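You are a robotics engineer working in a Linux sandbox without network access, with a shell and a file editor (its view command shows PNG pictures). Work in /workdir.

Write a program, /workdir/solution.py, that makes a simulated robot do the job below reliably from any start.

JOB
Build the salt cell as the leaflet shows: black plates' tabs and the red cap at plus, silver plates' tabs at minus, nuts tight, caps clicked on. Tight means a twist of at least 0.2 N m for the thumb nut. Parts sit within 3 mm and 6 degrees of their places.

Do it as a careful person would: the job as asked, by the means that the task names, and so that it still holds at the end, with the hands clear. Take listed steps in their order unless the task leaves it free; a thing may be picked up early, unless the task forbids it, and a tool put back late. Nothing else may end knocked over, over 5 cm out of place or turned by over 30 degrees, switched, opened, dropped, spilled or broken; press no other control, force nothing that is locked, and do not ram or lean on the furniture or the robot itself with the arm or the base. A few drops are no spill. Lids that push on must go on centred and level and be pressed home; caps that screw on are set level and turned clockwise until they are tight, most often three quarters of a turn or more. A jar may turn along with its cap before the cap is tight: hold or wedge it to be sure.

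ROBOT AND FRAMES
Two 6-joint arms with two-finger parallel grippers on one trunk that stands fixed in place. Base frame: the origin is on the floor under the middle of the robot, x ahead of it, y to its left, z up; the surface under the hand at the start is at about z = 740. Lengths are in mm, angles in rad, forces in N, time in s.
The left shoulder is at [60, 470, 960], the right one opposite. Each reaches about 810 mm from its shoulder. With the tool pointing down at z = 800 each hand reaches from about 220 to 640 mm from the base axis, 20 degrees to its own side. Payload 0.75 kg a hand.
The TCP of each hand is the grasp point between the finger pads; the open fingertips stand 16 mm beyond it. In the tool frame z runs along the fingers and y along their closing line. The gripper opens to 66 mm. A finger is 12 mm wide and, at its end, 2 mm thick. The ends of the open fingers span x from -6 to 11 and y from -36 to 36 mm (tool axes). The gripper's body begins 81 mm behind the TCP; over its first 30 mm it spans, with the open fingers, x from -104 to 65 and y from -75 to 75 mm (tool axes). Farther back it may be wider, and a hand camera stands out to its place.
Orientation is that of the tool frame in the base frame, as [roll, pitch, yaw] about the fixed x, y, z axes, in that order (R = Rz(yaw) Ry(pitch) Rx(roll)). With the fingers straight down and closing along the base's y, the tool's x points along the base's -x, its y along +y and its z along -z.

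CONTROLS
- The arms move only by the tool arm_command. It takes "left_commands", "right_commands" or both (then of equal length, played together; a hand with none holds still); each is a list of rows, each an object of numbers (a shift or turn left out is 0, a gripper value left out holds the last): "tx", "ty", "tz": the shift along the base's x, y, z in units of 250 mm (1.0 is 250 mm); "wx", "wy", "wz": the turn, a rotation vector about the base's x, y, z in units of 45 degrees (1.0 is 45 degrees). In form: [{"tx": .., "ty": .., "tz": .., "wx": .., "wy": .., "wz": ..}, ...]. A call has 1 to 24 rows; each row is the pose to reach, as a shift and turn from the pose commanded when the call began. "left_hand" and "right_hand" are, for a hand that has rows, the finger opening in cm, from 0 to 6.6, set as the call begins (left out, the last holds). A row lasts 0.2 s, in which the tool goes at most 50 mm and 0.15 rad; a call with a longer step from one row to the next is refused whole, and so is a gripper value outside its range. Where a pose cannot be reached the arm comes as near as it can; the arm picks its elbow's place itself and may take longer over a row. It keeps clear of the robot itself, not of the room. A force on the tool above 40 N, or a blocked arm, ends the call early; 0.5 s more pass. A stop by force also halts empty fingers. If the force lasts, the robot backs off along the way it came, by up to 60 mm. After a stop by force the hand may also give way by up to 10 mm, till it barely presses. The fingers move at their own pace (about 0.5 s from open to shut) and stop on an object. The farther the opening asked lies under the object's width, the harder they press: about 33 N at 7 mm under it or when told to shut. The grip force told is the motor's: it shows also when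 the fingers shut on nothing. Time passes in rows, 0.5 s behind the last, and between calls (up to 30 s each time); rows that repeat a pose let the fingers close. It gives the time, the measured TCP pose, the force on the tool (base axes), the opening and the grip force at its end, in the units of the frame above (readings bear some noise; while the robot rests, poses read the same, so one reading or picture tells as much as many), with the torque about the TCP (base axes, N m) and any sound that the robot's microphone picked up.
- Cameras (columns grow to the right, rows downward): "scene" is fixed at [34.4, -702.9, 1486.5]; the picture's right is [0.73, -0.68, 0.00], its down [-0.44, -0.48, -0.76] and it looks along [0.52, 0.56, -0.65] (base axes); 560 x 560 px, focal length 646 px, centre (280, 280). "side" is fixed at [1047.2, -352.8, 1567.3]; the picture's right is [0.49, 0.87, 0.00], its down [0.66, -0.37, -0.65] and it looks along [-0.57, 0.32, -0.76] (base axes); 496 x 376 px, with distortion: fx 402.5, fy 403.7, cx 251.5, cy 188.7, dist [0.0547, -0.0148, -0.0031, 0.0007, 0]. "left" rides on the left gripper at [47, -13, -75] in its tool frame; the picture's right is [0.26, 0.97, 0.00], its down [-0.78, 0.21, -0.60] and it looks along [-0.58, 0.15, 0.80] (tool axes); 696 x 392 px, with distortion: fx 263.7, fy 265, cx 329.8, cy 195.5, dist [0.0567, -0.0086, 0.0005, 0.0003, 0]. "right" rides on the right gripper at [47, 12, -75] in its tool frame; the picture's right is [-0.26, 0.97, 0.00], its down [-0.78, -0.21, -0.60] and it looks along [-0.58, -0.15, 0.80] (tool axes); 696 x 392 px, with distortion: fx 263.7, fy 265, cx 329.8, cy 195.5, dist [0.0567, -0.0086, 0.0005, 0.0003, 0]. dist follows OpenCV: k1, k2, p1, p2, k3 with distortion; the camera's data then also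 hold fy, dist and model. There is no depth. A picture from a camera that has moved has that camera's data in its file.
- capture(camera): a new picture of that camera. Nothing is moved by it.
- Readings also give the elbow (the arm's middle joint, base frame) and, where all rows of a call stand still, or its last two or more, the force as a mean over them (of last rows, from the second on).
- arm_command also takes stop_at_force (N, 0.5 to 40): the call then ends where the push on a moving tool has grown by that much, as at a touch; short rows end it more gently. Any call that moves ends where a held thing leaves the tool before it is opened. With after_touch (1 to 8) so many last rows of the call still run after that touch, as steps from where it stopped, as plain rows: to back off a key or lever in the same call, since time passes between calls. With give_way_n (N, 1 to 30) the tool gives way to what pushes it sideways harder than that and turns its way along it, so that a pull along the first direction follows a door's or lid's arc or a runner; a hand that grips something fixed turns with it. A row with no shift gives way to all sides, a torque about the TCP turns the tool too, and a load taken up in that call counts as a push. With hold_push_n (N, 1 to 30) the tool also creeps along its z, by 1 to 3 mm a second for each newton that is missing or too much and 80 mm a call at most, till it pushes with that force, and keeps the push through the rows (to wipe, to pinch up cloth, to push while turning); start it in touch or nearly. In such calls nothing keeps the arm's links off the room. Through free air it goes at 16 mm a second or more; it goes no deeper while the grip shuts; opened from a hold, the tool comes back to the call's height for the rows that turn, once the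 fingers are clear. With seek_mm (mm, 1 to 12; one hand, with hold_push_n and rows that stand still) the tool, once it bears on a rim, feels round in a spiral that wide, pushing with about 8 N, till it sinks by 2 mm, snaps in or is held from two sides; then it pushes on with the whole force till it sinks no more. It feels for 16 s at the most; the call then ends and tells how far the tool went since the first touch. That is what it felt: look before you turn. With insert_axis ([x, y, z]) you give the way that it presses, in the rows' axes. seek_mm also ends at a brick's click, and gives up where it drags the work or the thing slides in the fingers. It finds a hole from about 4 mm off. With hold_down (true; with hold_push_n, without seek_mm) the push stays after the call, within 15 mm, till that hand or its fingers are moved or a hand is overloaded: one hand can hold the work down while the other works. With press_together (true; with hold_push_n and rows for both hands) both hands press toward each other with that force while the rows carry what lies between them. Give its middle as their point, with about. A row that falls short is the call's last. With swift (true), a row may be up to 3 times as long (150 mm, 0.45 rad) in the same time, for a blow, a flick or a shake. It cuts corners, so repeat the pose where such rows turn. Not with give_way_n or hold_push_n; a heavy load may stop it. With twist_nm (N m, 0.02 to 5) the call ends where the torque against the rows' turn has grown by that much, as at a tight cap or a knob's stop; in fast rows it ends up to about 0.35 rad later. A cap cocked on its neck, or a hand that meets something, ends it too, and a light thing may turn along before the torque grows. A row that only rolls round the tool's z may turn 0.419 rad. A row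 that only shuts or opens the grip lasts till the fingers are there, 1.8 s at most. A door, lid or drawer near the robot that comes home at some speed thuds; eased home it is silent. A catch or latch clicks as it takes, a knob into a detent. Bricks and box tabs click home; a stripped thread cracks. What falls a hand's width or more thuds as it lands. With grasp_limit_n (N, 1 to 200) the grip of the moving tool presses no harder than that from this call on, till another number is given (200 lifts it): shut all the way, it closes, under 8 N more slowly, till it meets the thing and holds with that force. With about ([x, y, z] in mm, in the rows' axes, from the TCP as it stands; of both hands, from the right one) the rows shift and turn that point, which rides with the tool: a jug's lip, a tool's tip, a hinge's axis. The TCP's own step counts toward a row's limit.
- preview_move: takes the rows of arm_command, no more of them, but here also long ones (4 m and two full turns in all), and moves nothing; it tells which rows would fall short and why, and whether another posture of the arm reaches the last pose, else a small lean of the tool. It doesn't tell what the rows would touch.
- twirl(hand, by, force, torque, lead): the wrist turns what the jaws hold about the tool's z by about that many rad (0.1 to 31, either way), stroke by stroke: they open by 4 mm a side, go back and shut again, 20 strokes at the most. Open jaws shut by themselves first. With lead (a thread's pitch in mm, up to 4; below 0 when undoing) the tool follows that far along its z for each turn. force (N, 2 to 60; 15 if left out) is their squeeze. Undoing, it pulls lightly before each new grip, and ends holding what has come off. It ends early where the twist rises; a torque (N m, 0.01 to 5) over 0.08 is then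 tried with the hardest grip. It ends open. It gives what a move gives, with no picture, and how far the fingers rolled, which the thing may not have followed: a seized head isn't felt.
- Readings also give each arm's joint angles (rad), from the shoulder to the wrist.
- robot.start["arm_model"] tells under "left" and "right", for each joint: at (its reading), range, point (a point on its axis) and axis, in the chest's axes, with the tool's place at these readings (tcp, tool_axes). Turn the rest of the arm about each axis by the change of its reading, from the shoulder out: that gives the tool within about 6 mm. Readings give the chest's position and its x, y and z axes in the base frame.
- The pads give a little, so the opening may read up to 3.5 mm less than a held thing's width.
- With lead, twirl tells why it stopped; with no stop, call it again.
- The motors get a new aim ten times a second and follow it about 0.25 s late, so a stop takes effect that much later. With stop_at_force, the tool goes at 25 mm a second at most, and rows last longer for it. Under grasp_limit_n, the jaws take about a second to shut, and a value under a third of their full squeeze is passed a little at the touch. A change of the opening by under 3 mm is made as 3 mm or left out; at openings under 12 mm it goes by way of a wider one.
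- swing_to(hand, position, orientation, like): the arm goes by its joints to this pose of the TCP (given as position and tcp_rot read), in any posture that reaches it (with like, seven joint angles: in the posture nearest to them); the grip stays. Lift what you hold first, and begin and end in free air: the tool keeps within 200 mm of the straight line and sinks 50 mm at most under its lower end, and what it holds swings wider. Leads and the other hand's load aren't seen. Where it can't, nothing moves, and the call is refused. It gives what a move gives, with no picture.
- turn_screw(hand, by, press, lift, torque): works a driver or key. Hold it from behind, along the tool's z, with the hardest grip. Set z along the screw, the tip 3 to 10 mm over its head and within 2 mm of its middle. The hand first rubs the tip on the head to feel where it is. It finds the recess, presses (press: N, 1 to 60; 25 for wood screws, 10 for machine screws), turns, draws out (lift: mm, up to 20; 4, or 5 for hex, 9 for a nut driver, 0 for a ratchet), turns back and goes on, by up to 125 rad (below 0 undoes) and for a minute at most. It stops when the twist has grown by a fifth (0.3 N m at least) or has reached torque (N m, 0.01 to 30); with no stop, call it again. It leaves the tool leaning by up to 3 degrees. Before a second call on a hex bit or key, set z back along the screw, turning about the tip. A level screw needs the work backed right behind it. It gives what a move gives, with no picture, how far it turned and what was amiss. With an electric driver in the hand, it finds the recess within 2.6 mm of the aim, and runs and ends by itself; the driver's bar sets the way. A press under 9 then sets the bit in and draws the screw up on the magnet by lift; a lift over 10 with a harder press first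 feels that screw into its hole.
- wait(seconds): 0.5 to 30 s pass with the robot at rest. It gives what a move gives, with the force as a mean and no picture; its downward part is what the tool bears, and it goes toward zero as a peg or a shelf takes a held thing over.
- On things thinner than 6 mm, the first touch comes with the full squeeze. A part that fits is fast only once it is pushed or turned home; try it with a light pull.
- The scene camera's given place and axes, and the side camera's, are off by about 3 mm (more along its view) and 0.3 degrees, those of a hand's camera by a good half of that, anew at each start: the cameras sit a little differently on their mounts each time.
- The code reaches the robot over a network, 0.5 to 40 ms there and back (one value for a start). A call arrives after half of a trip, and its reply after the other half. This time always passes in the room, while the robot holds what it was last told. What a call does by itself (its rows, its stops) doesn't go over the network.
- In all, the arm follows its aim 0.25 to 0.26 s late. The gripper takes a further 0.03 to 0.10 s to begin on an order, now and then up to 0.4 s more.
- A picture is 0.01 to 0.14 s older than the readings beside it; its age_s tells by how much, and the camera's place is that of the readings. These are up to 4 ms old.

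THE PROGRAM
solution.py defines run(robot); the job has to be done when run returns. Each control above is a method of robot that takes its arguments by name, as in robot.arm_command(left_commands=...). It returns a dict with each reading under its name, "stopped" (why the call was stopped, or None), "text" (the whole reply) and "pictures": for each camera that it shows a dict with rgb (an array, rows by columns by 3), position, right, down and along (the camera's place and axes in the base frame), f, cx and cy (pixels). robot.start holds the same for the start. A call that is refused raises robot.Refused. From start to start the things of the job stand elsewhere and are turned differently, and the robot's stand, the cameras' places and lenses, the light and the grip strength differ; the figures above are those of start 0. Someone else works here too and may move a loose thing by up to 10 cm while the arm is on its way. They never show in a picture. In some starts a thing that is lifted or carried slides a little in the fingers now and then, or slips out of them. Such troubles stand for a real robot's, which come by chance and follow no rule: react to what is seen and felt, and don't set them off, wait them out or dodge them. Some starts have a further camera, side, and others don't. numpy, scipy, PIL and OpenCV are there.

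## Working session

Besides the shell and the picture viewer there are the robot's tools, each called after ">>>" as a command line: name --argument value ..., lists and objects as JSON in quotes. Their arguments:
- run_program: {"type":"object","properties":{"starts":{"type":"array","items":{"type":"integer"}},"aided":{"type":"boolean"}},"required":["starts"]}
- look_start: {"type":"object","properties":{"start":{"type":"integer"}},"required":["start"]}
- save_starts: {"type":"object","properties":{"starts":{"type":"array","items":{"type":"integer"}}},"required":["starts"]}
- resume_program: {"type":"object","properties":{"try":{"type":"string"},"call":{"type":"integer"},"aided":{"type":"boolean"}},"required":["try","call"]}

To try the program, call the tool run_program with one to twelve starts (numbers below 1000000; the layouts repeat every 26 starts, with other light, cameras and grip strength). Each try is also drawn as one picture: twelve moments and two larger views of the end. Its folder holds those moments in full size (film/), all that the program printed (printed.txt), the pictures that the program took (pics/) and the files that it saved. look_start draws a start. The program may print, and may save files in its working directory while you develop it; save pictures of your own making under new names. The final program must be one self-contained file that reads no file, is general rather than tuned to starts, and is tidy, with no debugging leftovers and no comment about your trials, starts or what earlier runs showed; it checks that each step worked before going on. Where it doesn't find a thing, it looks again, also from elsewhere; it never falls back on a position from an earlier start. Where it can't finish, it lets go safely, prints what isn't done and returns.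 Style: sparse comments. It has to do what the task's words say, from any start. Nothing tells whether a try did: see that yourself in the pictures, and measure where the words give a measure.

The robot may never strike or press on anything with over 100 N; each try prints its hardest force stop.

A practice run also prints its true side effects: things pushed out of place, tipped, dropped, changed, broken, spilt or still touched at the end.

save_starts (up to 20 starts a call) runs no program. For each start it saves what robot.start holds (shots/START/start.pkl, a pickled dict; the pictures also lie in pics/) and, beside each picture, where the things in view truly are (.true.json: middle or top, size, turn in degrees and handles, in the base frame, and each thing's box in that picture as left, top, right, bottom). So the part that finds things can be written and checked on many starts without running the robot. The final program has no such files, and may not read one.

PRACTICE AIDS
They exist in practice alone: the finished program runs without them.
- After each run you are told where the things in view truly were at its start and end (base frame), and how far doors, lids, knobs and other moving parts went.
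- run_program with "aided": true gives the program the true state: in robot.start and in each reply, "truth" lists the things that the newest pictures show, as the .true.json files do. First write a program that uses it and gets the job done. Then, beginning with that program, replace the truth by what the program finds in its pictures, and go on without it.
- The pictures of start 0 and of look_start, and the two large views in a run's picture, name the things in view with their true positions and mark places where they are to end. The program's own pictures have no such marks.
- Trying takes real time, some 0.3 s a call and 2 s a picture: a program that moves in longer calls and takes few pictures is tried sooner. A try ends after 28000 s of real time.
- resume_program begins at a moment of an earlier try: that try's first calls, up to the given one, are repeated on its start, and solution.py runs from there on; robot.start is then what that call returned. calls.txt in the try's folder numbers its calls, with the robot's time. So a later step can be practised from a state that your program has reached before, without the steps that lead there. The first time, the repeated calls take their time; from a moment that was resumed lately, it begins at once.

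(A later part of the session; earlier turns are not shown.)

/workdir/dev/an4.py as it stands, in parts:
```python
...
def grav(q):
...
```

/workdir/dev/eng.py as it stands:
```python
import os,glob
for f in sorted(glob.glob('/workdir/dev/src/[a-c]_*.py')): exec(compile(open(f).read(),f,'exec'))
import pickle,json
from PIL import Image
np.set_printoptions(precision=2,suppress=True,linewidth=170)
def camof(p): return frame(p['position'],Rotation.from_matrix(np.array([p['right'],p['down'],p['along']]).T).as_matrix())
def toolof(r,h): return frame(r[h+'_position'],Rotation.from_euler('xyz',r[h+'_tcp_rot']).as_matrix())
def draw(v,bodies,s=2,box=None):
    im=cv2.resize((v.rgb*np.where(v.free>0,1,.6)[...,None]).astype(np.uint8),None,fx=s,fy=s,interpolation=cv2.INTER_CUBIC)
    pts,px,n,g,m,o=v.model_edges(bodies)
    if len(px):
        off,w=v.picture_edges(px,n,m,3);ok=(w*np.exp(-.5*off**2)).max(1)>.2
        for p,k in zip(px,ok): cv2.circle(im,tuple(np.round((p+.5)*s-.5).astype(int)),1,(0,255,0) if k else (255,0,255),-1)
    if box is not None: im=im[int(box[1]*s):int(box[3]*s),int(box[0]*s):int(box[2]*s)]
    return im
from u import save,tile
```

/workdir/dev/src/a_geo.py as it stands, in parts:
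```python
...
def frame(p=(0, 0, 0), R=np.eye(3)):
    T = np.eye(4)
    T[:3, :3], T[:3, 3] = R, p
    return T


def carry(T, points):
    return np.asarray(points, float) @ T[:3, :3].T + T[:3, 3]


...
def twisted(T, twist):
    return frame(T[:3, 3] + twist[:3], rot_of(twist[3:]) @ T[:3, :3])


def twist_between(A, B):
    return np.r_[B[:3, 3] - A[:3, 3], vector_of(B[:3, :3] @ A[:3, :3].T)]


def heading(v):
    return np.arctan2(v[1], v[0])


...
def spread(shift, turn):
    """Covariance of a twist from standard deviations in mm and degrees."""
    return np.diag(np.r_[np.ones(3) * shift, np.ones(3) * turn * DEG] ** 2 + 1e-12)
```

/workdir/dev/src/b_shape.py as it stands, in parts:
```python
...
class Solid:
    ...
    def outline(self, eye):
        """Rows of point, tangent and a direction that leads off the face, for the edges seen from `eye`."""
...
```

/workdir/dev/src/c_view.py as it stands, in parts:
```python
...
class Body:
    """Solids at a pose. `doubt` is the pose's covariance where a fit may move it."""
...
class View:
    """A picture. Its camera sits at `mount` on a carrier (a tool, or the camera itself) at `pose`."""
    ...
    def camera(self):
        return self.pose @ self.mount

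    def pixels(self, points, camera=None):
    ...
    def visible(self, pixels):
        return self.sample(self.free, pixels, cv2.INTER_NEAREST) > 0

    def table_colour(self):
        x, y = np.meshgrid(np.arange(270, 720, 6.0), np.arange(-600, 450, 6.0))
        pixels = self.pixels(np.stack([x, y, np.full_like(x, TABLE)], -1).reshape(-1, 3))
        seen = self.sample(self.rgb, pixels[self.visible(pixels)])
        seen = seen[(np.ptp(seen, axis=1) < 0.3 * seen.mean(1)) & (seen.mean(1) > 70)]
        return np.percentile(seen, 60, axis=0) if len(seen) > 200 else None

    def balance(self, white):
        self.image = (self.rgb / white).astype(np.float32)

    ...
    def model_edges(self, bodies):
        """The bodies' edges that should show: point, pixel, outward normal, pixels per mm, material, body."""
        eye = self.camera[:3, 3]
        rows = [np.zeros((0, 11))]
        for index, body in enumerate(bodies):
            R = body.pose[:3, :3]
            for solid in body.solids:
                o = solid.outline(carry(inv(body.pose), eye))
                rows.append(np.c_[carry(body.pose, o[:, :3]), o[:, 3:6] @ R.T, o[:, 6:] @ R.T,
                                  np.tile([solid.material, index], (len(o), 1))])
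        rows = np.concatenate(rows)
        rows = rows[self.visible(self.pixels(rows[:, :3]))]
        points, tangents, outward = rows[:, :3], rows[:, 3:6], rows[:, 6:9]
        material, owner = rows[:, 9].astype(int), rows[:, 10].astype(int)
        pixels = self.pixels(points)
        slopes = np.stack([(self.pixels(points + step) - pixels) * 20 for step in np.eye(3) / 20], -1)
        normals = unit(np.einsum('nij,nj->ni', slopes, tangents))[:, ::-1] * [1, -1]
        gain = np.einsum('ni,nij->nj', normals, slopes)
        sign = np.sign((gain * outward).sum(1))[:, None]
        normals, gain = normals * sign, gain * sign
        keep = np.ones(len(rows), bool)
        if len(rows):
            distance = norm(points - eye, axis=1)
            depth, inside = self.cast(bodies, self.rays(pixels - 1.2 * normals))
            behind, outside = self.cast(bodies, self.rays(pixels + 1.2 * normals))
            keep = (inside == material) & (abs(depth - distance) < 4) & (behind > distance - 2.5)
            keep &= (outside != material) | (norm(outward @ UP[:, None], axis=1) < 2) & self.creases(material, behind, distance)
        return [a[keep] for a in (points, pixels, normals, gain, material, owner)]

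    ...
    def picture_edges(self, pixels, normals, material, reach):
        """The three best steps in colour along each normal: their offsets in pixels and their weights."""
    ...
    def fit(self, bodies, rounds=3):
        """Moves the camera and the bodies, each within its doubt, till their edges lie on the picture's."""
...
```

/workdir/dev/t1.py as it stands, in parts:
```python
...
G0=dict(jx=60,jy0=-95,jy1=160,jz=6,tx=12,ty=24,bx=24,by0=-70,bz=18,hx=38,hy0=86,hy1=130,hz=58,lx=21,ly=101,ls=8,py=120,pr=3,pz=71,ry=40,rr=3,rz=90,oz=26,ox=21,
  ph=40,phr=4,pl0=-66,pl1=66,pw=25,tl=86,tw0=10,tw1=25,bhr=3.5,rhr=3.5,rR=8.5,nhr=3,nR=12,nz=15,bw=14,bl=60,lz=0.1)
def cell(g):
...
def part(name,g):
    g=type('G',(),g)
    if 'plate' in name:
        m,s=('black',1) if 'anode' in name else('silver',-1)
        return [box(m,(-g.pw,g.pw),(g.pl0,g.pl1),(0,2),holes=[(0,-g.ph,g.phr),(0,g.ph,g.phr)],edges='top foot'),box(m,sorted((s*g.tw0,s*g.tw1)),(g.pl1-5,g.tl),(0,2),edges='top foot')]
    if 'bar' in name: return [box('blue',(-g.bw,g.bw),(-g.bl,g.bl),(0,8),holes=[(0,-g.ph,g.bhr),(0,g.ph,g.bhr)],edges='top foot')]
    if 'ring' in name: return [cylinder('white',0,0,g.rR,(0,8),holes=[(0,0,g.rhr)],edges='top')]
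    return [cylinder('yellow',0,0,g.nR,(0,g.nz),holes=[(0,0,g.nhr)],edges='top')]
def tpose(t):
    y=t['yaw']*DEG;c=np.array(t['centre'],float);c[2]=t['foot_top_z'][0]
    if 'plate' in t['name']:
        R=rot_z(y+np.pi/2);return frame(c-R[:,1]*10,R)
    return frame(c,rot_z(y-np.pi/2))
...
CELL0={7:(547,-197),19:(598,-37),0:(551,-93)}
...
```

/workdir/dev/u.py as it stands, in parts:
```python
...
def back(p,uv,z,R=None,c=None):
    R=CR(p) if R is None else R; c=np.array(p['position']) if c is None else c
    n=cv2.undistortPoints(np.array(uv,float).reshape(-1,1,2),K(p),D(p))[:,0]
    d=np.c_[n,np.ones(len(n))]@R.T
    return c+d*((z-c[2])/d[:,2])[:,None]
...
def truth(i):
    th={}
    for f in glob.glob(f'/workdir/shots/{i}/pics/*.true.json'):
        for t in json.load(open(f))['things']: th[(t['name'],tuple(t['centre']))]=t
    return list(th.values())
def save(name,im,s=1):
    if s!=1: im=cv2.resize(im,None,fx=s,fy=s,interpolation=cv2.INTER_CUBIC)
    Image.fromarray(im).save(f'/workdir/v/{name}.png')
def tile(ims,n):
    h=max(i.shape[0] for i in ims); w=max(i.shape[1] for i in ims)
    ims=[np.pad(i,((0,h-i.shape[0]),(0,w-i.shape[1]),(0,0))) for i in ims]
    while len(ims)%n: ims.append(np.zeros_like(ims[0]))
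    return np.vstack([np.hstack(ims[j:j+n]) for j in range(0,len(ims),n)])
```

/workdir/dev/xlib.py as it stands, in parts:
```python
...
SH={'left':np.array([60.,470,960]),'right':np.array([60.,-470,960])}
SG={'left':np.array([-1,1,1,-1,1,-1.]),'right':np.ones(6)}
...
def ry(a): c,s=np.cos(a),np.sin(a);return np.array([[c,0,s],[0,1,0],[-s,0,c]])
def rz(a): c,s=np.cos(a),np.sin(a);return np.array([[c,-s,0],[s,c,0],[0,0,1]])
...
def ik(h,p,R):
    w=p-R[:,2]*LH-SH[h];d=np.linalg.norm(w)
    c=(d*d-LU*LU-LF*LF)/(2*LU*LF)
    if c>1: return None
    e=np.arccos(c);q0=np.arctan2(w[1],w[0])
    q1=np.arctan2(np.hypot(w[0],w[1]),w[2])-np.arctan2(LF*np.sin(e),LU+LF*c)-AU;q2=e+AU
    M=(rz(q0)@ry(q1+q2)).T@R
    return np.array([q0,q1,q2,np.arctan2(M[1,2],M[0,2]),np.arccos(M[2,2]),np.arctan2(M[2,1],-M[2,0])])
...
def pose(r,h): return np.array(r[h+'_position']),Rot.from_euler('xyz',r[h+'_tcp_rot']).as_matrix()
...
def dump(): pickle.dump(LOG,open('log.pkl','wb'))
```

View /workdir/v/a.png

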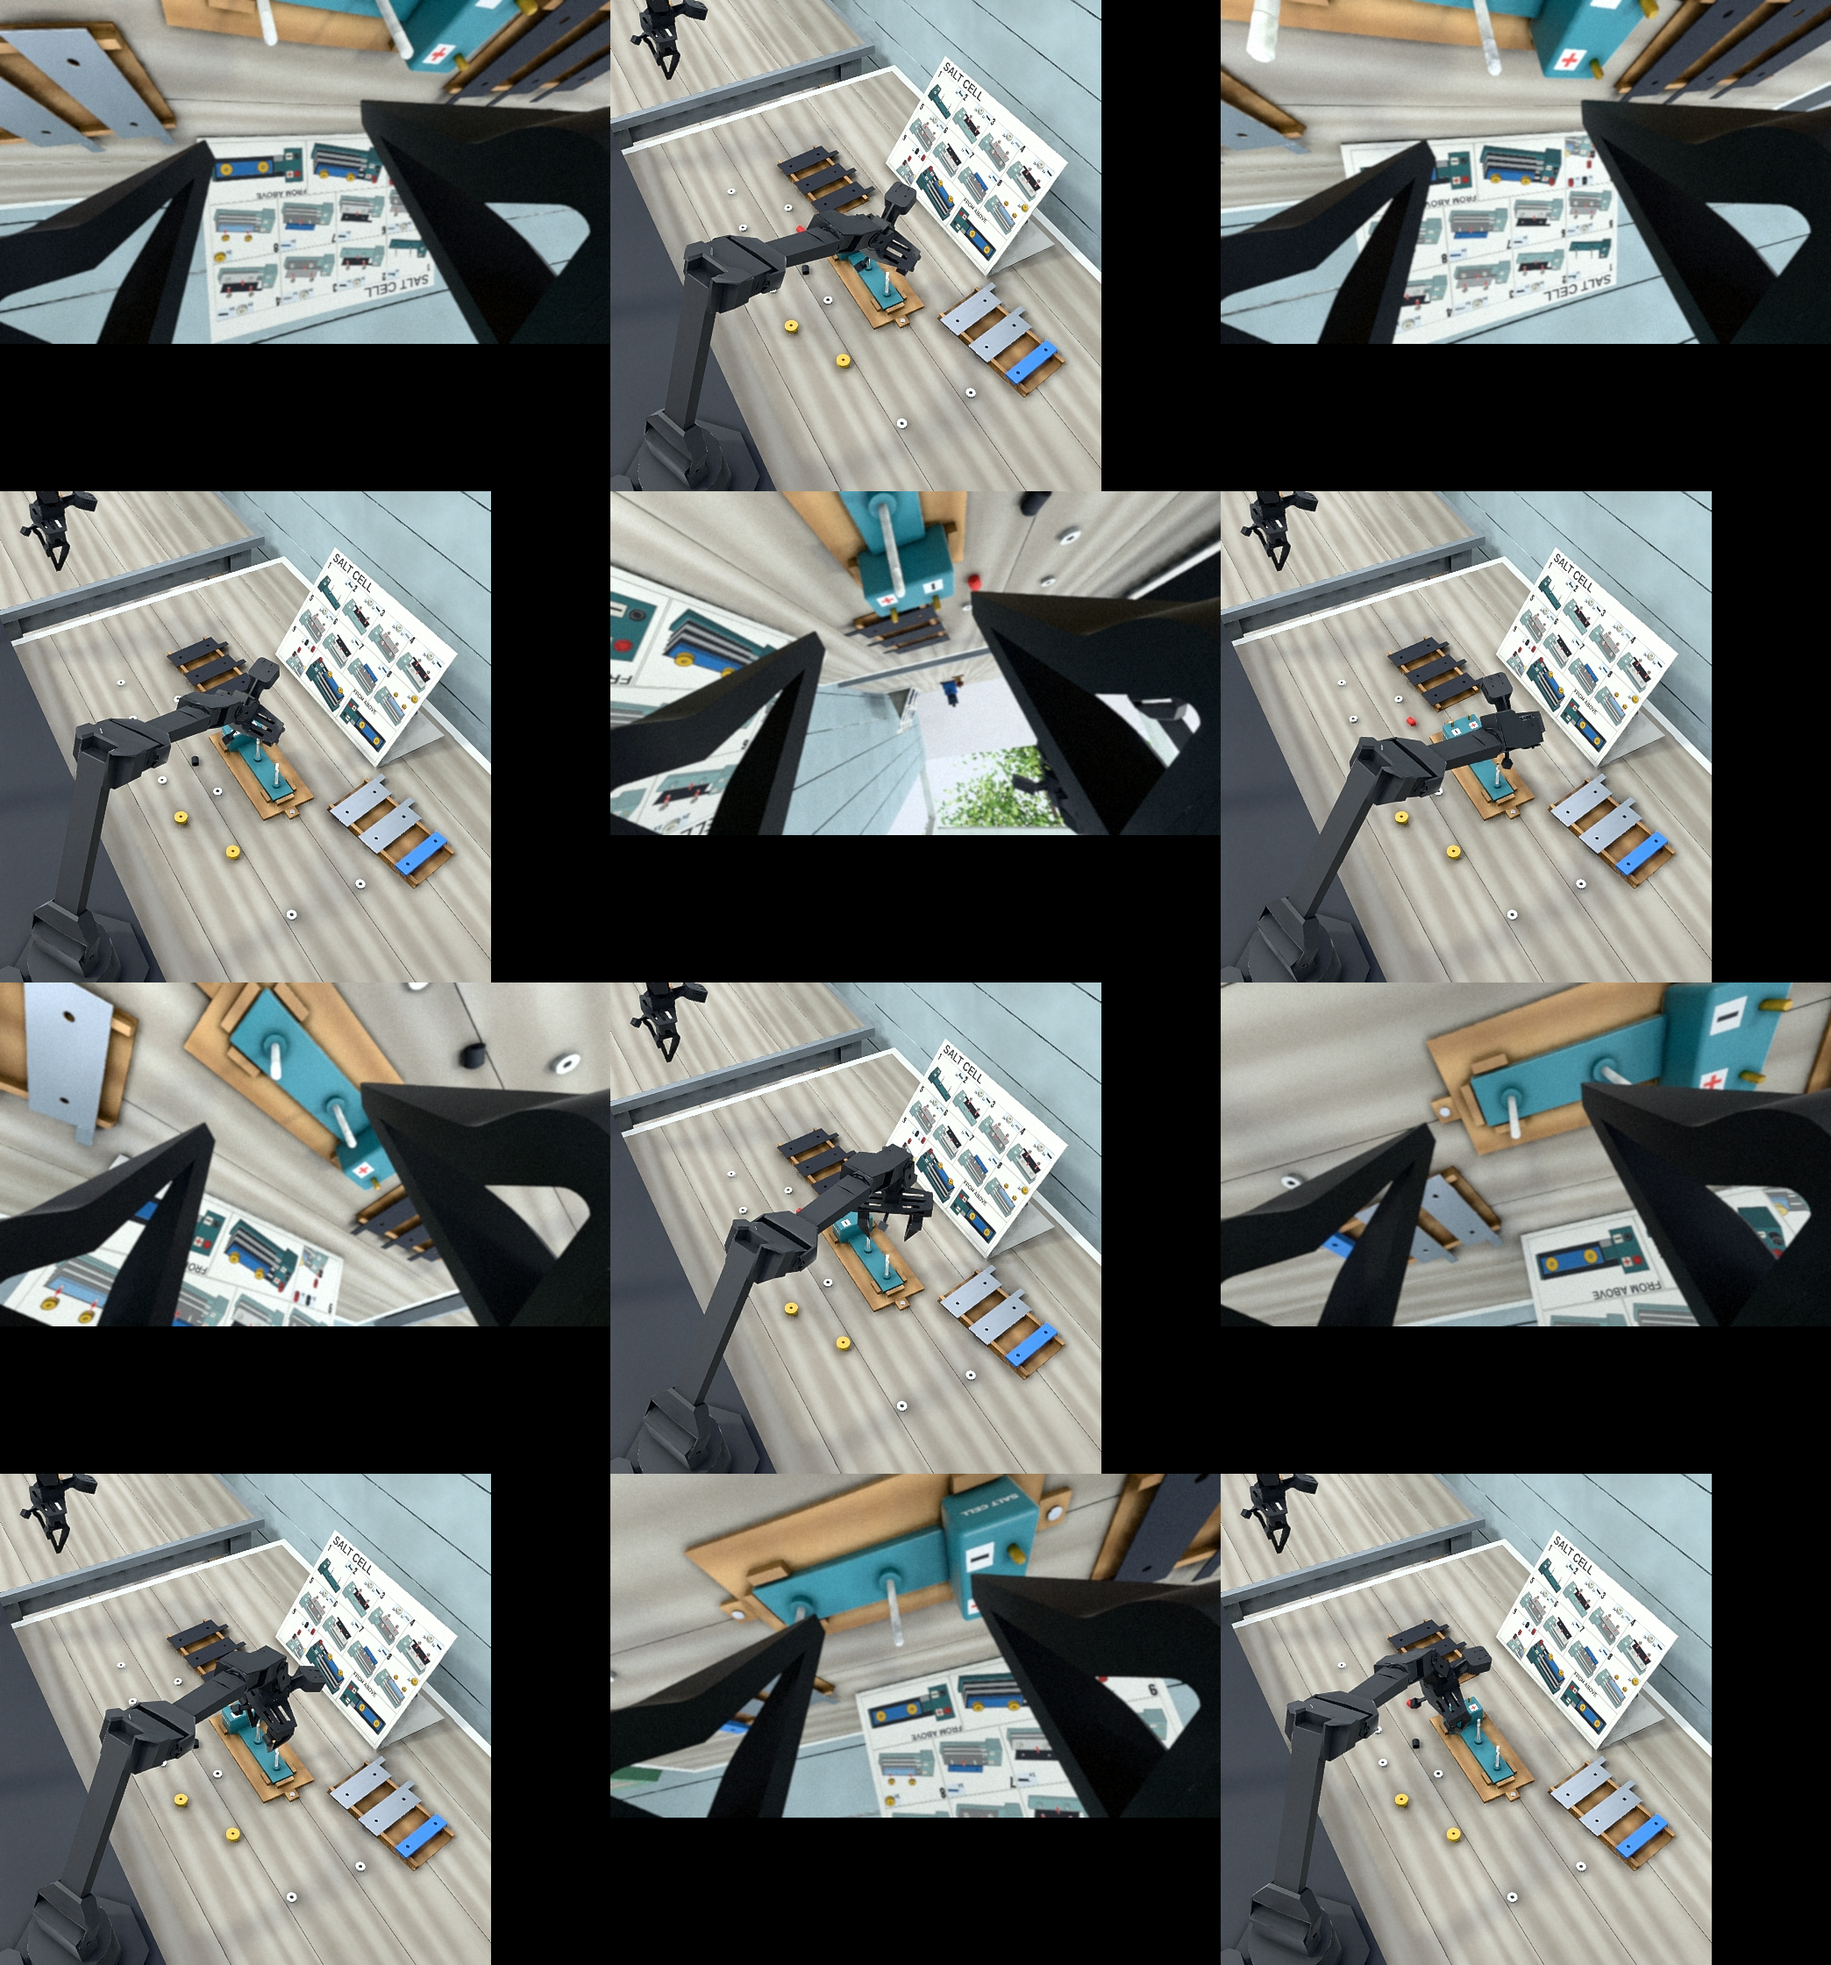

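```bash
cd /workdir/dev; python - <<'E'
import re
s=open('src/c_view.py').read()
s=s.replace("""        rows = rows[self.visible(self.pixels(rows[:, :3]))]
""","""        self.idx = np.flatnonzero(self.visible(self.pixels(rows[:, :3])))
        rows = rows[self.idx]
""").replace("""        return [a[keep] for a in (points""","""        self.idx = self.idx[keep]
        return [a[keep] for a in (points""")
open('src/c_view.py','w').write(s)
E
cat > ba1.py <<'E'
from t1 import *
import scipy.sparse as sp, scipy.sparse.linalg as spl, sys, time
G=dict(G0);NAMES=[k for k in G if k not in('lz',)]
GS={k:2.0 for k in NAMES}
scenes={}
def load():
    views=[]
    for st in (7,19,0):
        T=truth(st)
        scenes[st]=dict(names=['cell']+[t['name'] for t in T],pose=[frame((*CELL0[st],740))]+[tpose(t) for t in T])
        scenes[st]['pose0']=list(scenes[st]['pose'])
        Ls=[l for l in pickle.load(open(f'/workdir/runs/006_start{st}/log.pkl','rb')) if l['tag']=='cal']
        if st==7: Ls+=[l for l in pickle.load(open('/workdir/runs/005_start7/log.pkl','rb')) if l['tag']=='cell' and l['kind']=='cap' and l['h'] in('left','right')]
        wb={}
        for l in Ls:
            h=l['h'];tl=toolof(l['r'],h);v=View(l['pic'],tl,inv(tl)@camof(l['pic']),spread(5,2.5),l['r'][h+'_gripper_width'])
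            c=v.table_colour()
            if c is not None: wb.setdefault(h,[]).append(c)
            v.st,v.h,v.read,v.l=st,h,tl,{k:l[k] for k in('r','cmd','tag')};views.append(v)
        for v in views:
            if v.st==st: v.balance(np.median(wb[v.h],0));v.rgb=v.rgb.astype(np.uint8);v.image=v.image.astype(np.float32)
    return views
def solids(n,g): return cell(g) if n=='cell' else part(n,g)
def bodies(st,g): return [Body(solids(n,g),p) for n,p in zip(scenes[st]['names'],scenes[st]['pose'])]
def allrows(B,eye):
    out=[]
    for b in B:
        e=carry(inv(b.pose),eye)
        out.append([carry(b.pose,s.outline(e)[:,:3]) for s in b.solids])
    return out
def step(views,reach,width,geo=True):
    off={};n=len(NAMES)
    for st in scenes: off[st]=n;n+=3*len(scenes[st]['names'])
    H=np.zeros((n,n));bvec=np.zeros(n);back=[];tot=cnt=0
    pert={}
    for st in scenes:
        B=bodies(st,G);pert[st]=(B,[])
        for k in NAMES:
            B2=bodies(st,{**G,k:G[k]+1e-3})
            ch=[(i,j,s2) for i,(b,b2) in enumerate(zip(B,B2)) for j,(s,s2) in enumerate(zip(b.solids,b2.solids)) if (s.lo!=s2.lo).any() or (s.hi!=s2.hi).any() or s.holes!=s2.holes]
            pert[st][1].append(ch)
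    for v in views:
        if not v.good: back.append(None);continue
        B,chs=pert[v.st];eye=v.camera[:3,3]
        pts,px,nr,gain,mat,own=v.model_edges(B)
        if len(pts)<10: back.append(None);continue
        o,w=v.picture_edges(px,nr,mat,reach)
        sh=w*np.exp(-.5*(o/width)**2);k=sh.argmax(1);r=o[np.arange(len(o)),k];wt=sh.max(1)/(sh.max(1)+.08)*w[np.arange(len(o)),k]
        tot+=(wt*r*r).sum();cnt+=wt.sum()
        A=np.zeros((len(pts),n))
        if geo:
            rows=allrows(B,eye);starts={};c=0
            for i,b in enumerate(rows):
                for j,s in enumerate(b): starts[i,j]=c;c+=len(s)
            seen=set(own)
            for a,ch in enumerate(chs):
                Dp=np.zeros((c,3))
                for i,j,s2 in ch:
                    if i not in seen: continue
                    p2=carry(B[i].pose,s2.outline(carry(inv(B[i].pose),eye))[:,:3])
                    if len(p2)==len(rows[i][j]): Dp[starts[i,j]:starts[i,j]+len(p2)]=(p2-rows[i][j])*1e3
                A[:,a]=(Dp[v.idx]*gain).sum(1)
        for i in set(own):
            m=own==i;c0=off[v.st]+3*i
            A[m,c0:c0+2]=gain[m,:2];A[m,c0+2]=np.cross(pts[m]-B[i].place,gain[m])[:,2]
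        C=-np.c_[gain,np.cross(pts-v.pose[:3,3],gain)]
        W=wt[:,None]
        K=inv(spread(8,4));Hcc=C.T@(C*W)+K;bc=C.T@(wt*r)-K@twist_between(v.read,v.pose);Hca=C.T@(A*W)
        H+=A.T@(A*W)-Hca.T@np.linalg.solve(Hcc,Hca);bvec+=A.T@(wt*r)-Hca.T@np.linalg.solve(Hcc,bc)
        back.append((Hcc,bc,Hca));v.cov=inv(Hcc)
    for a,k in enumerate(NAMES):
        H[a,a]+=1/GS[k]**2;bvec[a]-=(G[k]-G0[k])/GS[k]**2
    for st,S in scenes.items():
        for i,(p,p0) in enumerate(zip(S['pose'],S['pose0'])):
            sg=np.array([.05,.05,.3*DEG/5]) if i else np.array([10,10,.1]);c0=off[st]+3*i
            if i and 'plate' not in S['names'][i] and 'bar' not in S['names'][i]: sg[2]=1e-4
            d=twist_between(p0,p)[[0,1,5]]
            H[range(c0,c0+3),range(c0,c0+3)]+=1/sg**2;bvec[c0:c0+3]-=d/sg**2
    x=np.linalg.solve(H,bvec)
    for a,k in enumerate(NAMES): G[k]+=x[a]
    for st,S in scenes.items():
        for i in range(len(S['pose'])):
            d=x[off[st]+3*i:][:3];S['pose'][i]=twisted(S['pose'][i],np.r_[d[:2],0,0,0,d[2]])
    for v,b in zip(views,back):
        if b: v.pose=twisted(v.pose,np.linalg.solve(b[0],b[1]-b[2]@x))
    print('rms',np.sqrt(tot/cnt).round(3),int(cnt),flush=True)
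    return np.sqrt(np.diag(inv(H)))
def refit(views):
    for v in views:
        B=bodies(v.st,G);v.pose=v.read;v.fit(B,4)
        v.found=sum(b.found for b in B);v.match=v.found/max(sum(b.sought for b in B),1);v.good=v.match>.6 and v.found>80
    print('good',sum(v.good for v in views),len(views),np.median([v.match for v in views]),flush=True)
if __name__=='__main__':
    views=load()
    refit(views)
    for reach,width,geo in[(8,3,False),(8,3,False),(8,2.5,True),(6,2,True)]: step(views,reach,width,geo)
    refit(views)
    for reach,width,geo in[(6,2,True),(4,1.2,True),(3,1,True),(3,.8,True)]: sd=step(views,reach,width,geo)
    print({k:(round(float(G[k]),2),round(float(s),2)) for k,s in zip(NAMES,sd)})
    for st,S in scenes.items(): print(st,S['pose'][0][:3,3],heading(S['pose'][0][:3,0])/DEG)
    pickle.dump((G,scenes,[dict(st=v.st,h=v.h,read=v.read,pose=v.pose,mount=v.mount,good=v.good,match=v.match,cov=getattr(v,'cov',None),l=v.l) for v in views]),open('ba1.pkl','wb'))
E
time OMP_NUM_THREADS=1 python ba1.py
```

```text
good 301 325 0.8159010746821521
rms 1.34 136636
rms 1.087 140448
rms 0.949 140694
rms 0.589 143251
good 316 325 0.9573919233328352
rms 0.613 151287
rms 0.473 150813
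rms 0.428 150646
rms 0.387 149507
{'jx': (59.74, 0.02), 'jy0': (-94.35, 0.04), 'jy1': (159.66, 0.04), 'jz': (8.23, 0.04), 'tx': (11.14, 0.31), 'ty': (21.99, 0.03), 'bx': (23.81, 0.02), 'by0': (-69.97, 0.04), 'bz': (19.14, 0.05), 'hx': (38.81, 0.02), 'hy0': (91.39, 0.04), 'hy1': (133.19, 0.04), 'hz': (58.11, 0.03), 'lx': (21.02, 0.01), 'ly': (101.8, 0.03), 'ls': (8.25, 0.01), 'py': (120.87, 0.03), 'pr': (2.77, 0.01), 'pz': (70.8, 0.03), 'ry': (39.96, 0.02), 'rr': (3.1, 0.01), 'rz': (89.98, 0.03), 'oz': (26.0, 2.0), 'ox': (21.01, 0.01), 'ph': (40.02, 0.01), 'phr': (3.33, 0.01), 'pl0': (-65.02, 0.01), 'pl1': (64.64, 0.02), 'pw': (24.73, 0.01), 'tl': (86.5, 0.03), 'tw0': (11.34, 0.02), 'tw1': (24.75, 0.02), 'bhr': (3.15, 0.04), 'rhr': (2.95, 0.01), 'rR': (9.09, 0.01), 'nhr': (2.8, 0.02), 'nR': (12.98, 0.01), 'nz': (14.9, 0.03), 'bw': (13.96, 0.02), 'bl': (59.89, 0.04)}
7 [ 550.28 -200.11  740.  ] -0.019430768111308082
19 [600.15 -49.79 740.  ] -0.02634712928851322
0 [ 550.22 -100.2   740.  ] -0.052486423234163845
real	7m11.293s
user	7m7.185s
sys	0m2.278s
```

```bash
cd /workdir/dev; cat > t3.py <<'E'
from t1 import *
G,scenes,V=pickle.load(open('ba1.pkl','rb'))
L=[l for l in pickle.load(open('/workdir/runs/005_start7/log.pkl','rb')) if l['tag']=='cell' and l['kind']=='cap' and l['h'] in('left','right')]
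VV=[v for v in V if v['l']['tag']=='cell']
ims=[]
for l,d in zip(L,VV):
    v=View(l['pic'],d['pose'],d['mount'])
    for y in(-40,40):
        P=carry(scenes[7]['pose'][0],[0,y,88]);px=v.pixels(P);dist=norm(P-v.camera[:3,3])
        if 25<px[0]<670 and 25<px[1]<367 and dist<130:
            x0,y0=px.astype(int)-25
            im=cv2.resize(l['pic']['rgb'][y0:y0+50,x0:x0+50],None,fx=5,fy=5,interpolation=cv2.INTER_CUBIC);cv2.putText(im,'%d'%dist,(5,20),0,.6,(255,0,0),2);ims.append(im)
save('a',tile(ims[:15],5))
E
python t3.py
```

```text
(no output)
```

View /workdir/v/a.png

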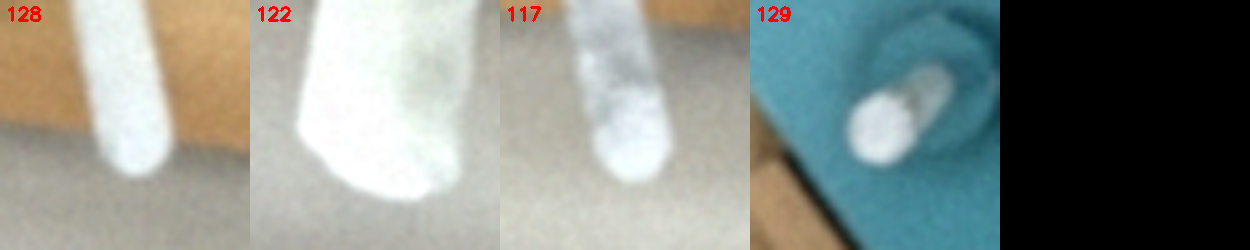

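```bash
cd /workdir/dev; cat > hid.py <<'E'
from eng import *
from xlib import fk,ik,SH,SG,rx,ry,rz,LF,LH
from an4 import grav,qr
np.set_printoptions(precision=2,suppress=True,linewidth=200)
G,scenes,V=pickle.load(open('ba1.pkl','rb'))
def chain(h,q):
    R0=rz(q[0]);R1=R0@ry(q[1]);pe=SH[h]+R1@[59.55,0,300];R2=R1@ry(q[2]);pw=pe+R2[:,2]*LF
    R3=R2@rz(q[3]);R4=R3@ry(q[4]);R5=R4@rz(q[5]);pt=pw+R5[:,2]*LH
    ax=[np.array([0,0,1.]),R0[:,1],R0[:,1],R2[:,2],R3[:,1],R5[:,2]];o=[SH[h],SH[h],pe,pw,pw,pw]
    return ax,o,pt,[R0,R1,R2,R3,R4,R5]
def jac(h,q):
    ax,o,pt,_=chain(h,q)
    return np.array([np.r_[np.cross(a,pt-p),a] for a,p in zip(ax,o)]).T
def data(st,h):
    D=[]
    for v in V:
        if v['st']==st and v['h']==h and v['good'] and v['l']['tag']=='cal' and v['match']>.8:
            q=ik(h,v['read'][:3,3],v['read'][:3,:3]);u=ik(h,*v['l']['cmd'][h])
            g=grav(q);c=np.array([0,-6.4*g[1,:3].sum(),-2.7*g[2,:3].sum(),-23*g[3,2],-20*g[4,2],0])*1e-3
            D.append(dict(q=q,e=twist_between(v['read'],v['pose']),s=np.sign(u-q-c),J=jac(h,q),g=g,R=v['read'][:3,:3],cov=v['cov'],h=h))
    return D
def cols(d,kinds):
    C=[];J=d['J'];g=d['g'];R=d['R'];Z=np.zeros((3,3));N=[]
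    def add(M,n): 
        M=np.atleast_2d(M.T).T;C.append(M);N.extend([n]*M.shape[1])
    gg=g[:,:3].sum(1)
    add(np.block([[R,Z],[Z,R*1e-3]]),'mount')
    if 'o' in kinds: add(J[:,:5]*1e-3,'off')
    if 'g' in kinds: add((J*gg)[:,1:5]*1e-3,'grav')
    if 's' in kinds: add(J*d['s']*1e-3,'dir')
    if 'b' in kinds: add((J*np.tanh(gg*30))[:,3:5]*1e-3,'gsign')
    if 'w' in kinds: add(np.diag([1,1,1,1e-3,1e-3,1e-3]),'world')
    if 'k' in kinds: add(J*d['q']*1e-3,'scale')
    if 'h' in kinds: add(J*np.sin(d['q'])*1e-3,'sin');add(J*np.cos(d['q'])*1e-3,'cos')
    if 'l' in kinds:
        ax,o,pt,Rs=chain(d['h'],d['q']);add(np.r_[np.c_[Rs[1][:,2],Rs[2][:,2]],np.zeros((3,2))],'len')
    return np.hstack(C),N
def fitm(D,kinds,show=True):
    W=np.array([1,1,1,200,200,200.])
    A=np.vstack([cols(d,kinds)[0]*W[:,None] for d in D]);y=np.concatenate([d['e']*W for d in D]);N=np.array(cols(D[0],kinds)[1])
    w=np.ones(len(y))
    for _ in range(5):
        x=np.linalg.solve(A.T@(A*w[:,None])+np.eye(A.shape[1])*1e-4,A.T@(y*w));r=(y-A@x);w=1/(1+(r/(3*r.std()))**2)
    r=r.reshape(-1,6)/W*[1,1,1,1e3,1e3,1e3]
    print(' ',kinds,'res',r.std(0),*([f'{n}{x[N==n].round(1)}' for n in dict.fromkeys(N)] if show else []))
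    return r
if __name__=='__main__':
  for st in(7,19,0):
    for h in SH:
        D=data(st,h);print(st,h,len(D),'e',np.mean([d['e'] for d in D],0)*[1,1,1,1e3,1e3,1e3],np.std([d['e'] for d in D],0)*[1,1,1,1e3,1e3,1e3],'noise',np.median([np.sqrt(np.diag(d['cov'])) for d in D],0)*[1,1,1,1e3,1e3,1e3])
        for k in('o','og','ogs','ogb','w','ogw','ogsbwkl'): fitm(D,k,k in('ogb','ogw'))
E
python hid.py
```

```text
7 left 52 e [  4.59   5.04  -0.59 -15.81  44.66   3.74] [ 2.24  4.26  2.5  12.7   5.82 19.34] noise [0.24 0.2  0.16 1.03 1.19 0.44]
  o res [0.7  0.76 1.27 3.95 4.65 1.74]
  og res [0.67 0.78 0.96 3.9  4.64 1.64]
  ogs res [0.69 0.76 0.91 4.07 4.52 1.62]
  ogb res [0.65 0.76 0.96 3.88 4.6  1.73] mount[  1.   -1.8   0.2 -12.3  -4.8  20.5] off[ 18.3  32.4 -34.9 -38.7  43.1] grav[ -3.6   2.2 -31.2 -14.7] gsign[2.9 3.4]
  w res [ 0.96  2.42  2.74  9.33  5.39 19.45]
  ogw res [0.36 0.43 0.81 2.22 1.36 0.94] mount[ 0.4 -2.   1.3 -1.7 -0.5 12.1] off[  9.    8.5 -22.7 -31.9  41.4] grav[-1.6  6.3 15.3 -0.1] world[ 5.9  1.5 -0.2 -7.8  8.4 -1.6]
  ogsbwkl res [0.32 0.41 0.74 2.22 1.29 0.95]
7 right 52 e [  1.65  -2.27   0.3   49.33 -10.35 -35.7 ] [ 4.05  2.83  2.76  9.16 14.09 15.71] noise [0.16 0.16 0.15 0.77 0.9  0.42]
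  o res [0.78 0.98 0.68 1.56 1.96 1.37]
  og res [0.69 0.93 0.43 1.94 2.18 1.05]
  ogs res [0.68 0.91 0.43 1.91 2.14 1.16]
  ogb res [0.69 0.92 0.43 1.95 2.19 1.06] mount[-1.1  2.1  1.8  3.   6.1  7.3] off[-13.5 -24.3  12.1  43.4 -36.8] grav[ 1.9  5.9 16.4  2.4] gsign[0.5 0.2]
  w res [ 1.39  1.35  2.92  8.54 12.51 15.74]
  ogw res [0.31 0.36 0.3  1.36 1.2  0.86] mount[-0.7  2.4  1.1  3.8  2.1  4.7] off[-14.2  -5.   -1.3  41.  -33.2] grav[ 0.2  3.2 -3.8 -3.7] world[-4.2 -0.7 -0.3  2.9  1.1 -2.8]
  ogsbwkl res [0.22 0.3  0.31 1.09 1.12 0.96]
19 left 37 e [  1.64   4.88  -3.49  39.97  41.35 -43.44] [ 2.93  4.54  2.34 20.49 10.51 25.63] noise [0.24 0.18 0.13 0.89 1.33 0.44]
  o res [1.6  1.46 1.57 4.14 4.72 3.89]
  og res [1.46 1.4  0.96 4.83 6.1  2.3 ]
  ogs res [1.4  1.28 0.83 4.81 6.15 2.61]
  ogb res [1.45 1.41 0.96 4.74 6.13 2.29] mount[ 1.2  0.4 -4.9 -6.2 -9.8 41.3] off[ 10.3  59.9 -38.9   9.1  73. ] grav[ -4.3  -7.4 -52.  -45.5] gsign[0.2 5.9]
  w res [ 2.05  3.1   2.75 16.39  9.32 25.77]
  ogw res [0.71 0.31 0.51 1.97 4.26 0.99] mount[ 0.2  0.3 -1.8 -2.6 -0.3 37. ] off[-3.   0.6 -8.6  8.8 66. ] grav[  0.4   5.    7.7 -13.8] world[13.4  0.9 -0.  -0.3  2.5  6.8]
  ogsbwkl res [0.68 0.31 0.37 1.89 4.41 0.9 ]
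19 right 46 e [ -0.09  -0.87  -0.27  -0.63 -12.6   28.25] [ 2.51  2.06  1.15  9.29 13.61 10.16] noise [0.27 0.25 0.23 1.46 1.38 0.56]
  o res [0.91 1.18 0.88 8.54 7.18 1.71]
  og res [0.93 1.17 0.78 8.43 6.93 1.61]
  ogs res [0.93 1.17 0.76 8.45 6.94 1.57]
  ogb res [0.92 1.18 0.78 8.39 6.95 1.61] mount[ -1.3   1.6  -0.5   0.5  -0.4 -38.5] off[ -2.  -13.5   6.4   8.4 -20.4] grav[  1.8   3.5   8.1 -12.7] gsign[-0.5  0.8]
  w res [1.06 1.36 1.06 9.42 7.57 8.93]
  ogw res [0.89 1.14 0.78 7.97 6.87 1.49] mount[ -1.4   1.6  -0.8  -2.2  -1.8 -32.1] off[ -0.5 -16.7  14.2  10.2 -18.7] grav[  2.6  -2.9  -7.6 -10.6] world[-0.6 -1.4 -1.6 -3.   1.1  6.2]
  ogsbwkl res [0.82 1.12 0.73 7.94 6.65 1.4 ]
0 left 52 e [ 3.21  1.41  1.1  -9.83 17.66 19.74] [0.74 1.73 0.77 4.78 6.06 3.11] noise [0.2  0.15 0.15 0.75 1.08 0.42]
  o res [0.4  0.39 0.49 1.85 2.04 1.12]
  og res [0.39 0.35 0.41 2.02 2.12 0.84]
  ogs res [0.38 0.34 0.39 2.1  1.95 0.87]
  ogb res [0.38 0.35 0.42 2.01 2.12 0.85] mount[  3.   -0.9  -1.7  -5.2  -2.7 -17.1] off[ 6.  11.3 -5.1 -7.9  5.5] grav[ -1.   -0.7 -16.5  -9.3] gsign[0.4 0.9]
  w res [0.34 0.42 0.79 1.65 1.66 2.13]
  ogw res [0.26 0.2  0.31 1.21 1.52 0.72] mount[  2.7  -0.8  -0.8  -3.4   1.  -19.7] off[ 2.8 -0.8  0.3 -8.2  3.4] grav[-0.2  2.4  4.  -1.8] world[ 3.   0.4  0.3  1.3  1.8 -0.2]
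  ogsbwkl res [0.26 0.16 0.28 1.23 1.42 0.67]
0 right 51 e [  0.18  -0.61   2.96  52.57   5.5  -87.05] [ 1.89  1.79  1.62 23.8  24.03 13.85] noise [0.19 0.19 0.18 1.02 1.16 0.5 ]
  o res [0.92 1.12 0.96 3.66 2.3  1.95]
  og res [0.85 1.03 0.86 3.24 2.66 1.73]
  ogs res [0.85 1.   0.87 3.12 2.78 1.8 ]
  ogb res [0.84 1.03 0.86 3.23 2.66 1.72] mount[ 1.8 -0.3 -0.9  2.8  1.3 82.2] off[ -6.9 -21.8   8.6  25.1 -30.2] grav[ 1.6  7.5 32.4 -0.3] gsign[-0.3  0.1]
  w res [ 1.03  1.04  1.64  9.06  8.66 12.43]
  ogw res [0.42 0.34 0.55 1.86 1.47 1.22] mount[ 1.6  0.2 -0.2  0.8 -1.7 81.4] off[ -4.1 -12.    2.   18.9 -28. ] grav[ 1.3  0.9  5.5 -2. ] world[-4.5 -2.4 -1.1  6.2  9.4 -4.5]
  ogsbwkl res [0.38 0.33 0.53 1.68 1.33 1.01]
```

```bash
cd /workdir/dev; cat > hid2.py <<'E'
from hid import *
np.set_printoptions(precision=1,suppress=True,linewidth=200)
for st,h in((19,'right'),(19,'left')):
    D=data(st,h);r=fitm(D,'ow')
    for d,e in list(zip(D,r))[::1]:
        dq=np.linalg.solve(d['J'],e*[1,1,1,1e-3,1e-3,1e-3])*1e3
        if abs(dq).max()>9: print(e,dq,d['q'],d['g'][3:,2],d['g'][3:,3],d['s'][3:])
for st in(7,19,0):
    for h in SH:
        D=data(st,h)
        for k in('ow','owl','owg'): fitm(D,k,k=='ow')
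E
python hid2.py
```

```text
  ow res [0.9 1.1 0.8 8.1 7.2 1.6] mount[ -1.4   1.6  -0.2  -1.9  -1.5 -31. ] off[ -0.8   0.8   6.4   9.9 -20. ] world[-1.1 -1.3  1.9 -1.7 -3.2  7.3]
[  1.7   4.2   1.2 -30.4  17.6   6.9] [ 16.   30.5 -60.4 -25.7  54.5  14.8] [ 0.2  0.8  1.1 -0.   1.3 -2.7] [ 0. -0. -0.] [ 0.4  0.9 -0. ] [ 1. -1. -1.]
[  0.4   3.4  -1.4 -21.2  16.6   3.9] [ 11.4  25.8 -43.3 -16.3  40.    6.8] [ 0.3  0.7  1.  -0.1  1.3 -2.8] [0. 0. 0.] [ 0.3  0.9 -0. ] [ 1. -1. -1.]
[ 0.   0.1  0.6 -4.  -2.8 -0.9] [ 3.8 -1.9  0.3 -8.1  0.6  9.6] [ 0.2 -0.1  2.3 -0.1  0.7 -0.6] [0.  0.1 0. ] [ 0.5 -0.8  0.2] [-1. -1.  1.]
[-0.1 -1.2 -0.7  4.9 -2.9  2.8] [ -3.4  -4.5   9.9   2.9 -11.1  -6.6] [ 0.6  0.3  1.7 -0.1  1.1  0.4] [ 0.  0. -0.] [-0.3 -0.9  0. ] [-1. -1.  1.]
[-1.  -0.5 -0.   5.1 -7.6 -2.2] [ -2.   -5.8  13.6  12.4  -8.8 -16. ] [0.1 0.5 1.6 0.9 1.  1.5] [-0.2 -0.  -0. ] [-0.6 -0.1  0.1] [ 1. -1. -1.]
[  3.5   2.3  -0.7 -13.9  25.4   1.5] [  6.5  26.7 -54.8 -27.2  33.   48.8] [0.1 0.7 1.2 0.8 1.2 1.6] [-0.2 -0.   0. ] [-0.7  0.   0.1] [ 1. -1. -1.]
[  0.8   2.6  -2.1 -20.2  10.8   0.2] [ 10.1  11.9 -24.3 -27.6   9.5  32.4] [0.2 0.8 1.2 0.7 1.1 1.5] [-0.2 -0.   0. ] [-0.7 -0.1 -0. ] [ 1. -1. -1.]
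[  0.6   1.4  -2.2 -12.7   9.1   1.7] [  5.5  15.3 -25.9 -14.5  16.6  17.1] [0.2 0.8 1.  0.5 1.2 1.7] [-0.1  0.  -0. ] [-0.8  0.2  0. ] [ 1. -1. -1.]
[-0.3 -1.2  0.1  7.6 -0.8 -0.3] [-4.  -4.9 11.7  9.  -5.5 -9.6] [0.3 0.8 0.9 0.6 1.3 1.7] [-0.2  0.  -0. ] [-0.8  0.1  0. ] [ 1. -1. -1.]
[ 2.7 -1.   0.5  6.6 21.5 -2.5] [ -7.6  18.3 -35.    5.3  35.1  10.2] [0.3 0.7 1.2 0.5 1.  1.9] [-0.1  0.1 -0. ] [-0.7  0.2 -0. ] [ 1. -1. -1.]
[-0.9  0.   0.   2.3 -4.5 -0.1] [  0.4  -8.1  16.2   3.5 -11.   -7.7] [0.4 0.8 0.9 0.6 1.2 2. ] [-0.2  0.1 -0. ] [-0.7  0.3  0.1] [ 1. -1. -1.]
[ 2.6 -3.1  2.9 24.1 15.2 -1.1] [-17.4   6.6 -20.4  36.1  25.6 -24.2] [0.3 0.6 1.3 0.2 0.9 2.5] [-0.1  0.1 -0. ] [-0.5  0.7 -0. ] [ 1. -1. -1.]
[-1.   0.3  0.2  1.3 -6.5  0.3] [  2.7  -5.    9.9  -1.7 -11.2  -0.5] [0.7 0.6 1.3 0.3 0.7 2.6] [-0.1  0.1  0. ] [-0.3  0.7  0. ] [ 1. -1. -1.]
  ow res [0.7 0.3 0.5 2.  4.4 0.9] mount[ 0.2  0.3 -1.8 -2.6 -0.7 37.1] off[-2.8  6.6 -2.6  9.  65.1] world[12.7  1.2  1.  -0.7  1.7  6.6]
[-1.2 -0.3 -1.4  3.1 -2.4 -1.5] [-3.  -2.6  9.3  3.9 -6.9 -1.3] [-0.7  0.8  0.9 -0.1  1.3 -2.3] [0. 0. 0.] [0.7 0.7 0. ] [-1. -1.  1.]
[ 1.6  0.5  0.8 -0.7  8.9  3. ] [  4.1  10.  -21.3  -4.8  18.7   1. ] [-0.5  0.8  1.  -0.1  1.3 -2.2] [ 0. -0. -0.] [ 0.8  0.6 -0. ] [-1. -1.  1.]
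[ -1.3  -0.1  -0.1  -0.3 -10.4   0.2] [ -2.2  -6.5  12.8 -11.7 -14.6  14.6] [-0.2  0.2  2.  -0.7  0.6 -2.1] [ 0.1  0.1 -0. ] [ 0.3  0.4 -0.1] [-1. -1.  1.]
[ 1.   0.9  1.6 -7.   6.4  0.5] [ 5.9  2.4 -7.5 -7.4 11.9  3.1] [-0.4  0.5  1.5 -0.6  1.  -1.6] [ 0.1  0.  -0. ] [0.8 0.1 0. ] [-1. -1.  1.]
[ -3.2   0.3  -0.   -1.5 -20.   -0.2] [ -4.3 -19.1  31.5  -3.7 -29.1  15.6] [-0.4  0.4  1.6 -0.6  1.1 -1.7] [0.2 0.  0. ] [ 0.7  0.1 -0.1] [-1. -1.  1.]
  ow res [0.4 0.4 0.8 2.4 1.5 1. ] mount[ 0.3 -2.   0.8 -1.7 -1.8 12.1] off[  8.6  -1.1 -11.4 -31.4  42.3] world[ 5.9  1.7 -2.7 -6.6 10.9 -1. ]
  owl res [0.3 0.4 0.8 2.4 1.5 1. ]
  owg res [0.4 0.4 0.8 2.2 1.4 0.9]
  ow res [0.3 0.4 0.3 1.4 1.3 0.9] mount[-0.8  2.4  1.4  3.8  2.3  5. ] off[-14.2  -1.9   3.9  41.3 -33.5] world[-4.4 -0.9  0.8  2.9  0.  -2.6]
  owl res [0.2 0.3 0.3 1.3 1.3 0.9]
  owg res [0.3 0.4 0.3 1.4 1.2 0.9]
  ow res [0.7 0.3 0.5 2.  4.4 0.9] mount[ 0.2  0.3 -1.8 -2.6 -0.7 37.1] off[-2.8  6.6 -2.6  9.  65.1] world[12.7  1.2  1.  -0.7  1.7  6.6]
  owl res [0.7 0.3 0.5 2.  4.4 0.9]
  owg res [0.7 0.3 0.5 2.  4.3 1. ]
  ow res [0.9 1.1 0.8 8.1 7.2 1.6] mount[ -1.4   1.6  -0.2  -1.9  -1.5 -31. ] off[ -0.8   0.8   6.4   9.9 -20. ] world[-1.1 -1.3  1.9 -1.7 -3.2  7.3]
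  owl res [0.9 1.1 0.8 8.  7.3 1.6]
  owg res [0.9 1.1 0.8 8.  6.9 1.5]
  ow res [0.3 0.2 0.3 1.2 1.6 0.7] mount[  2.6  -0.8  -0.8  -3.5   0.6 -19.7] off[ 2.8 -1.1  4.2 -8.1  3.4] world[ 2.8  0.4  0.   1.5  2.  -0.2]
  owl res [0.3 0.2 0.3 1.2 1.6 0.7]
  owg res [0.3 0.2 0.3 1.2 1.5 0.7]
  ow res [0.4 0.4 0.6 2.1 1.6 1.3] mount[ 1.5  0.2 -0.1  0.9 -2.6 82.2] off[ -4.4  -2.8   1.2  19.1 -28. ] world[-4.9 -2.4  0.2  6.4  7.4 -3.5]
  owl res [0.4 0.3 0.5 1.8 1.5 1.2]
  owg res [0.4 0.3 0.5 1.9 1.5 1.2]
```

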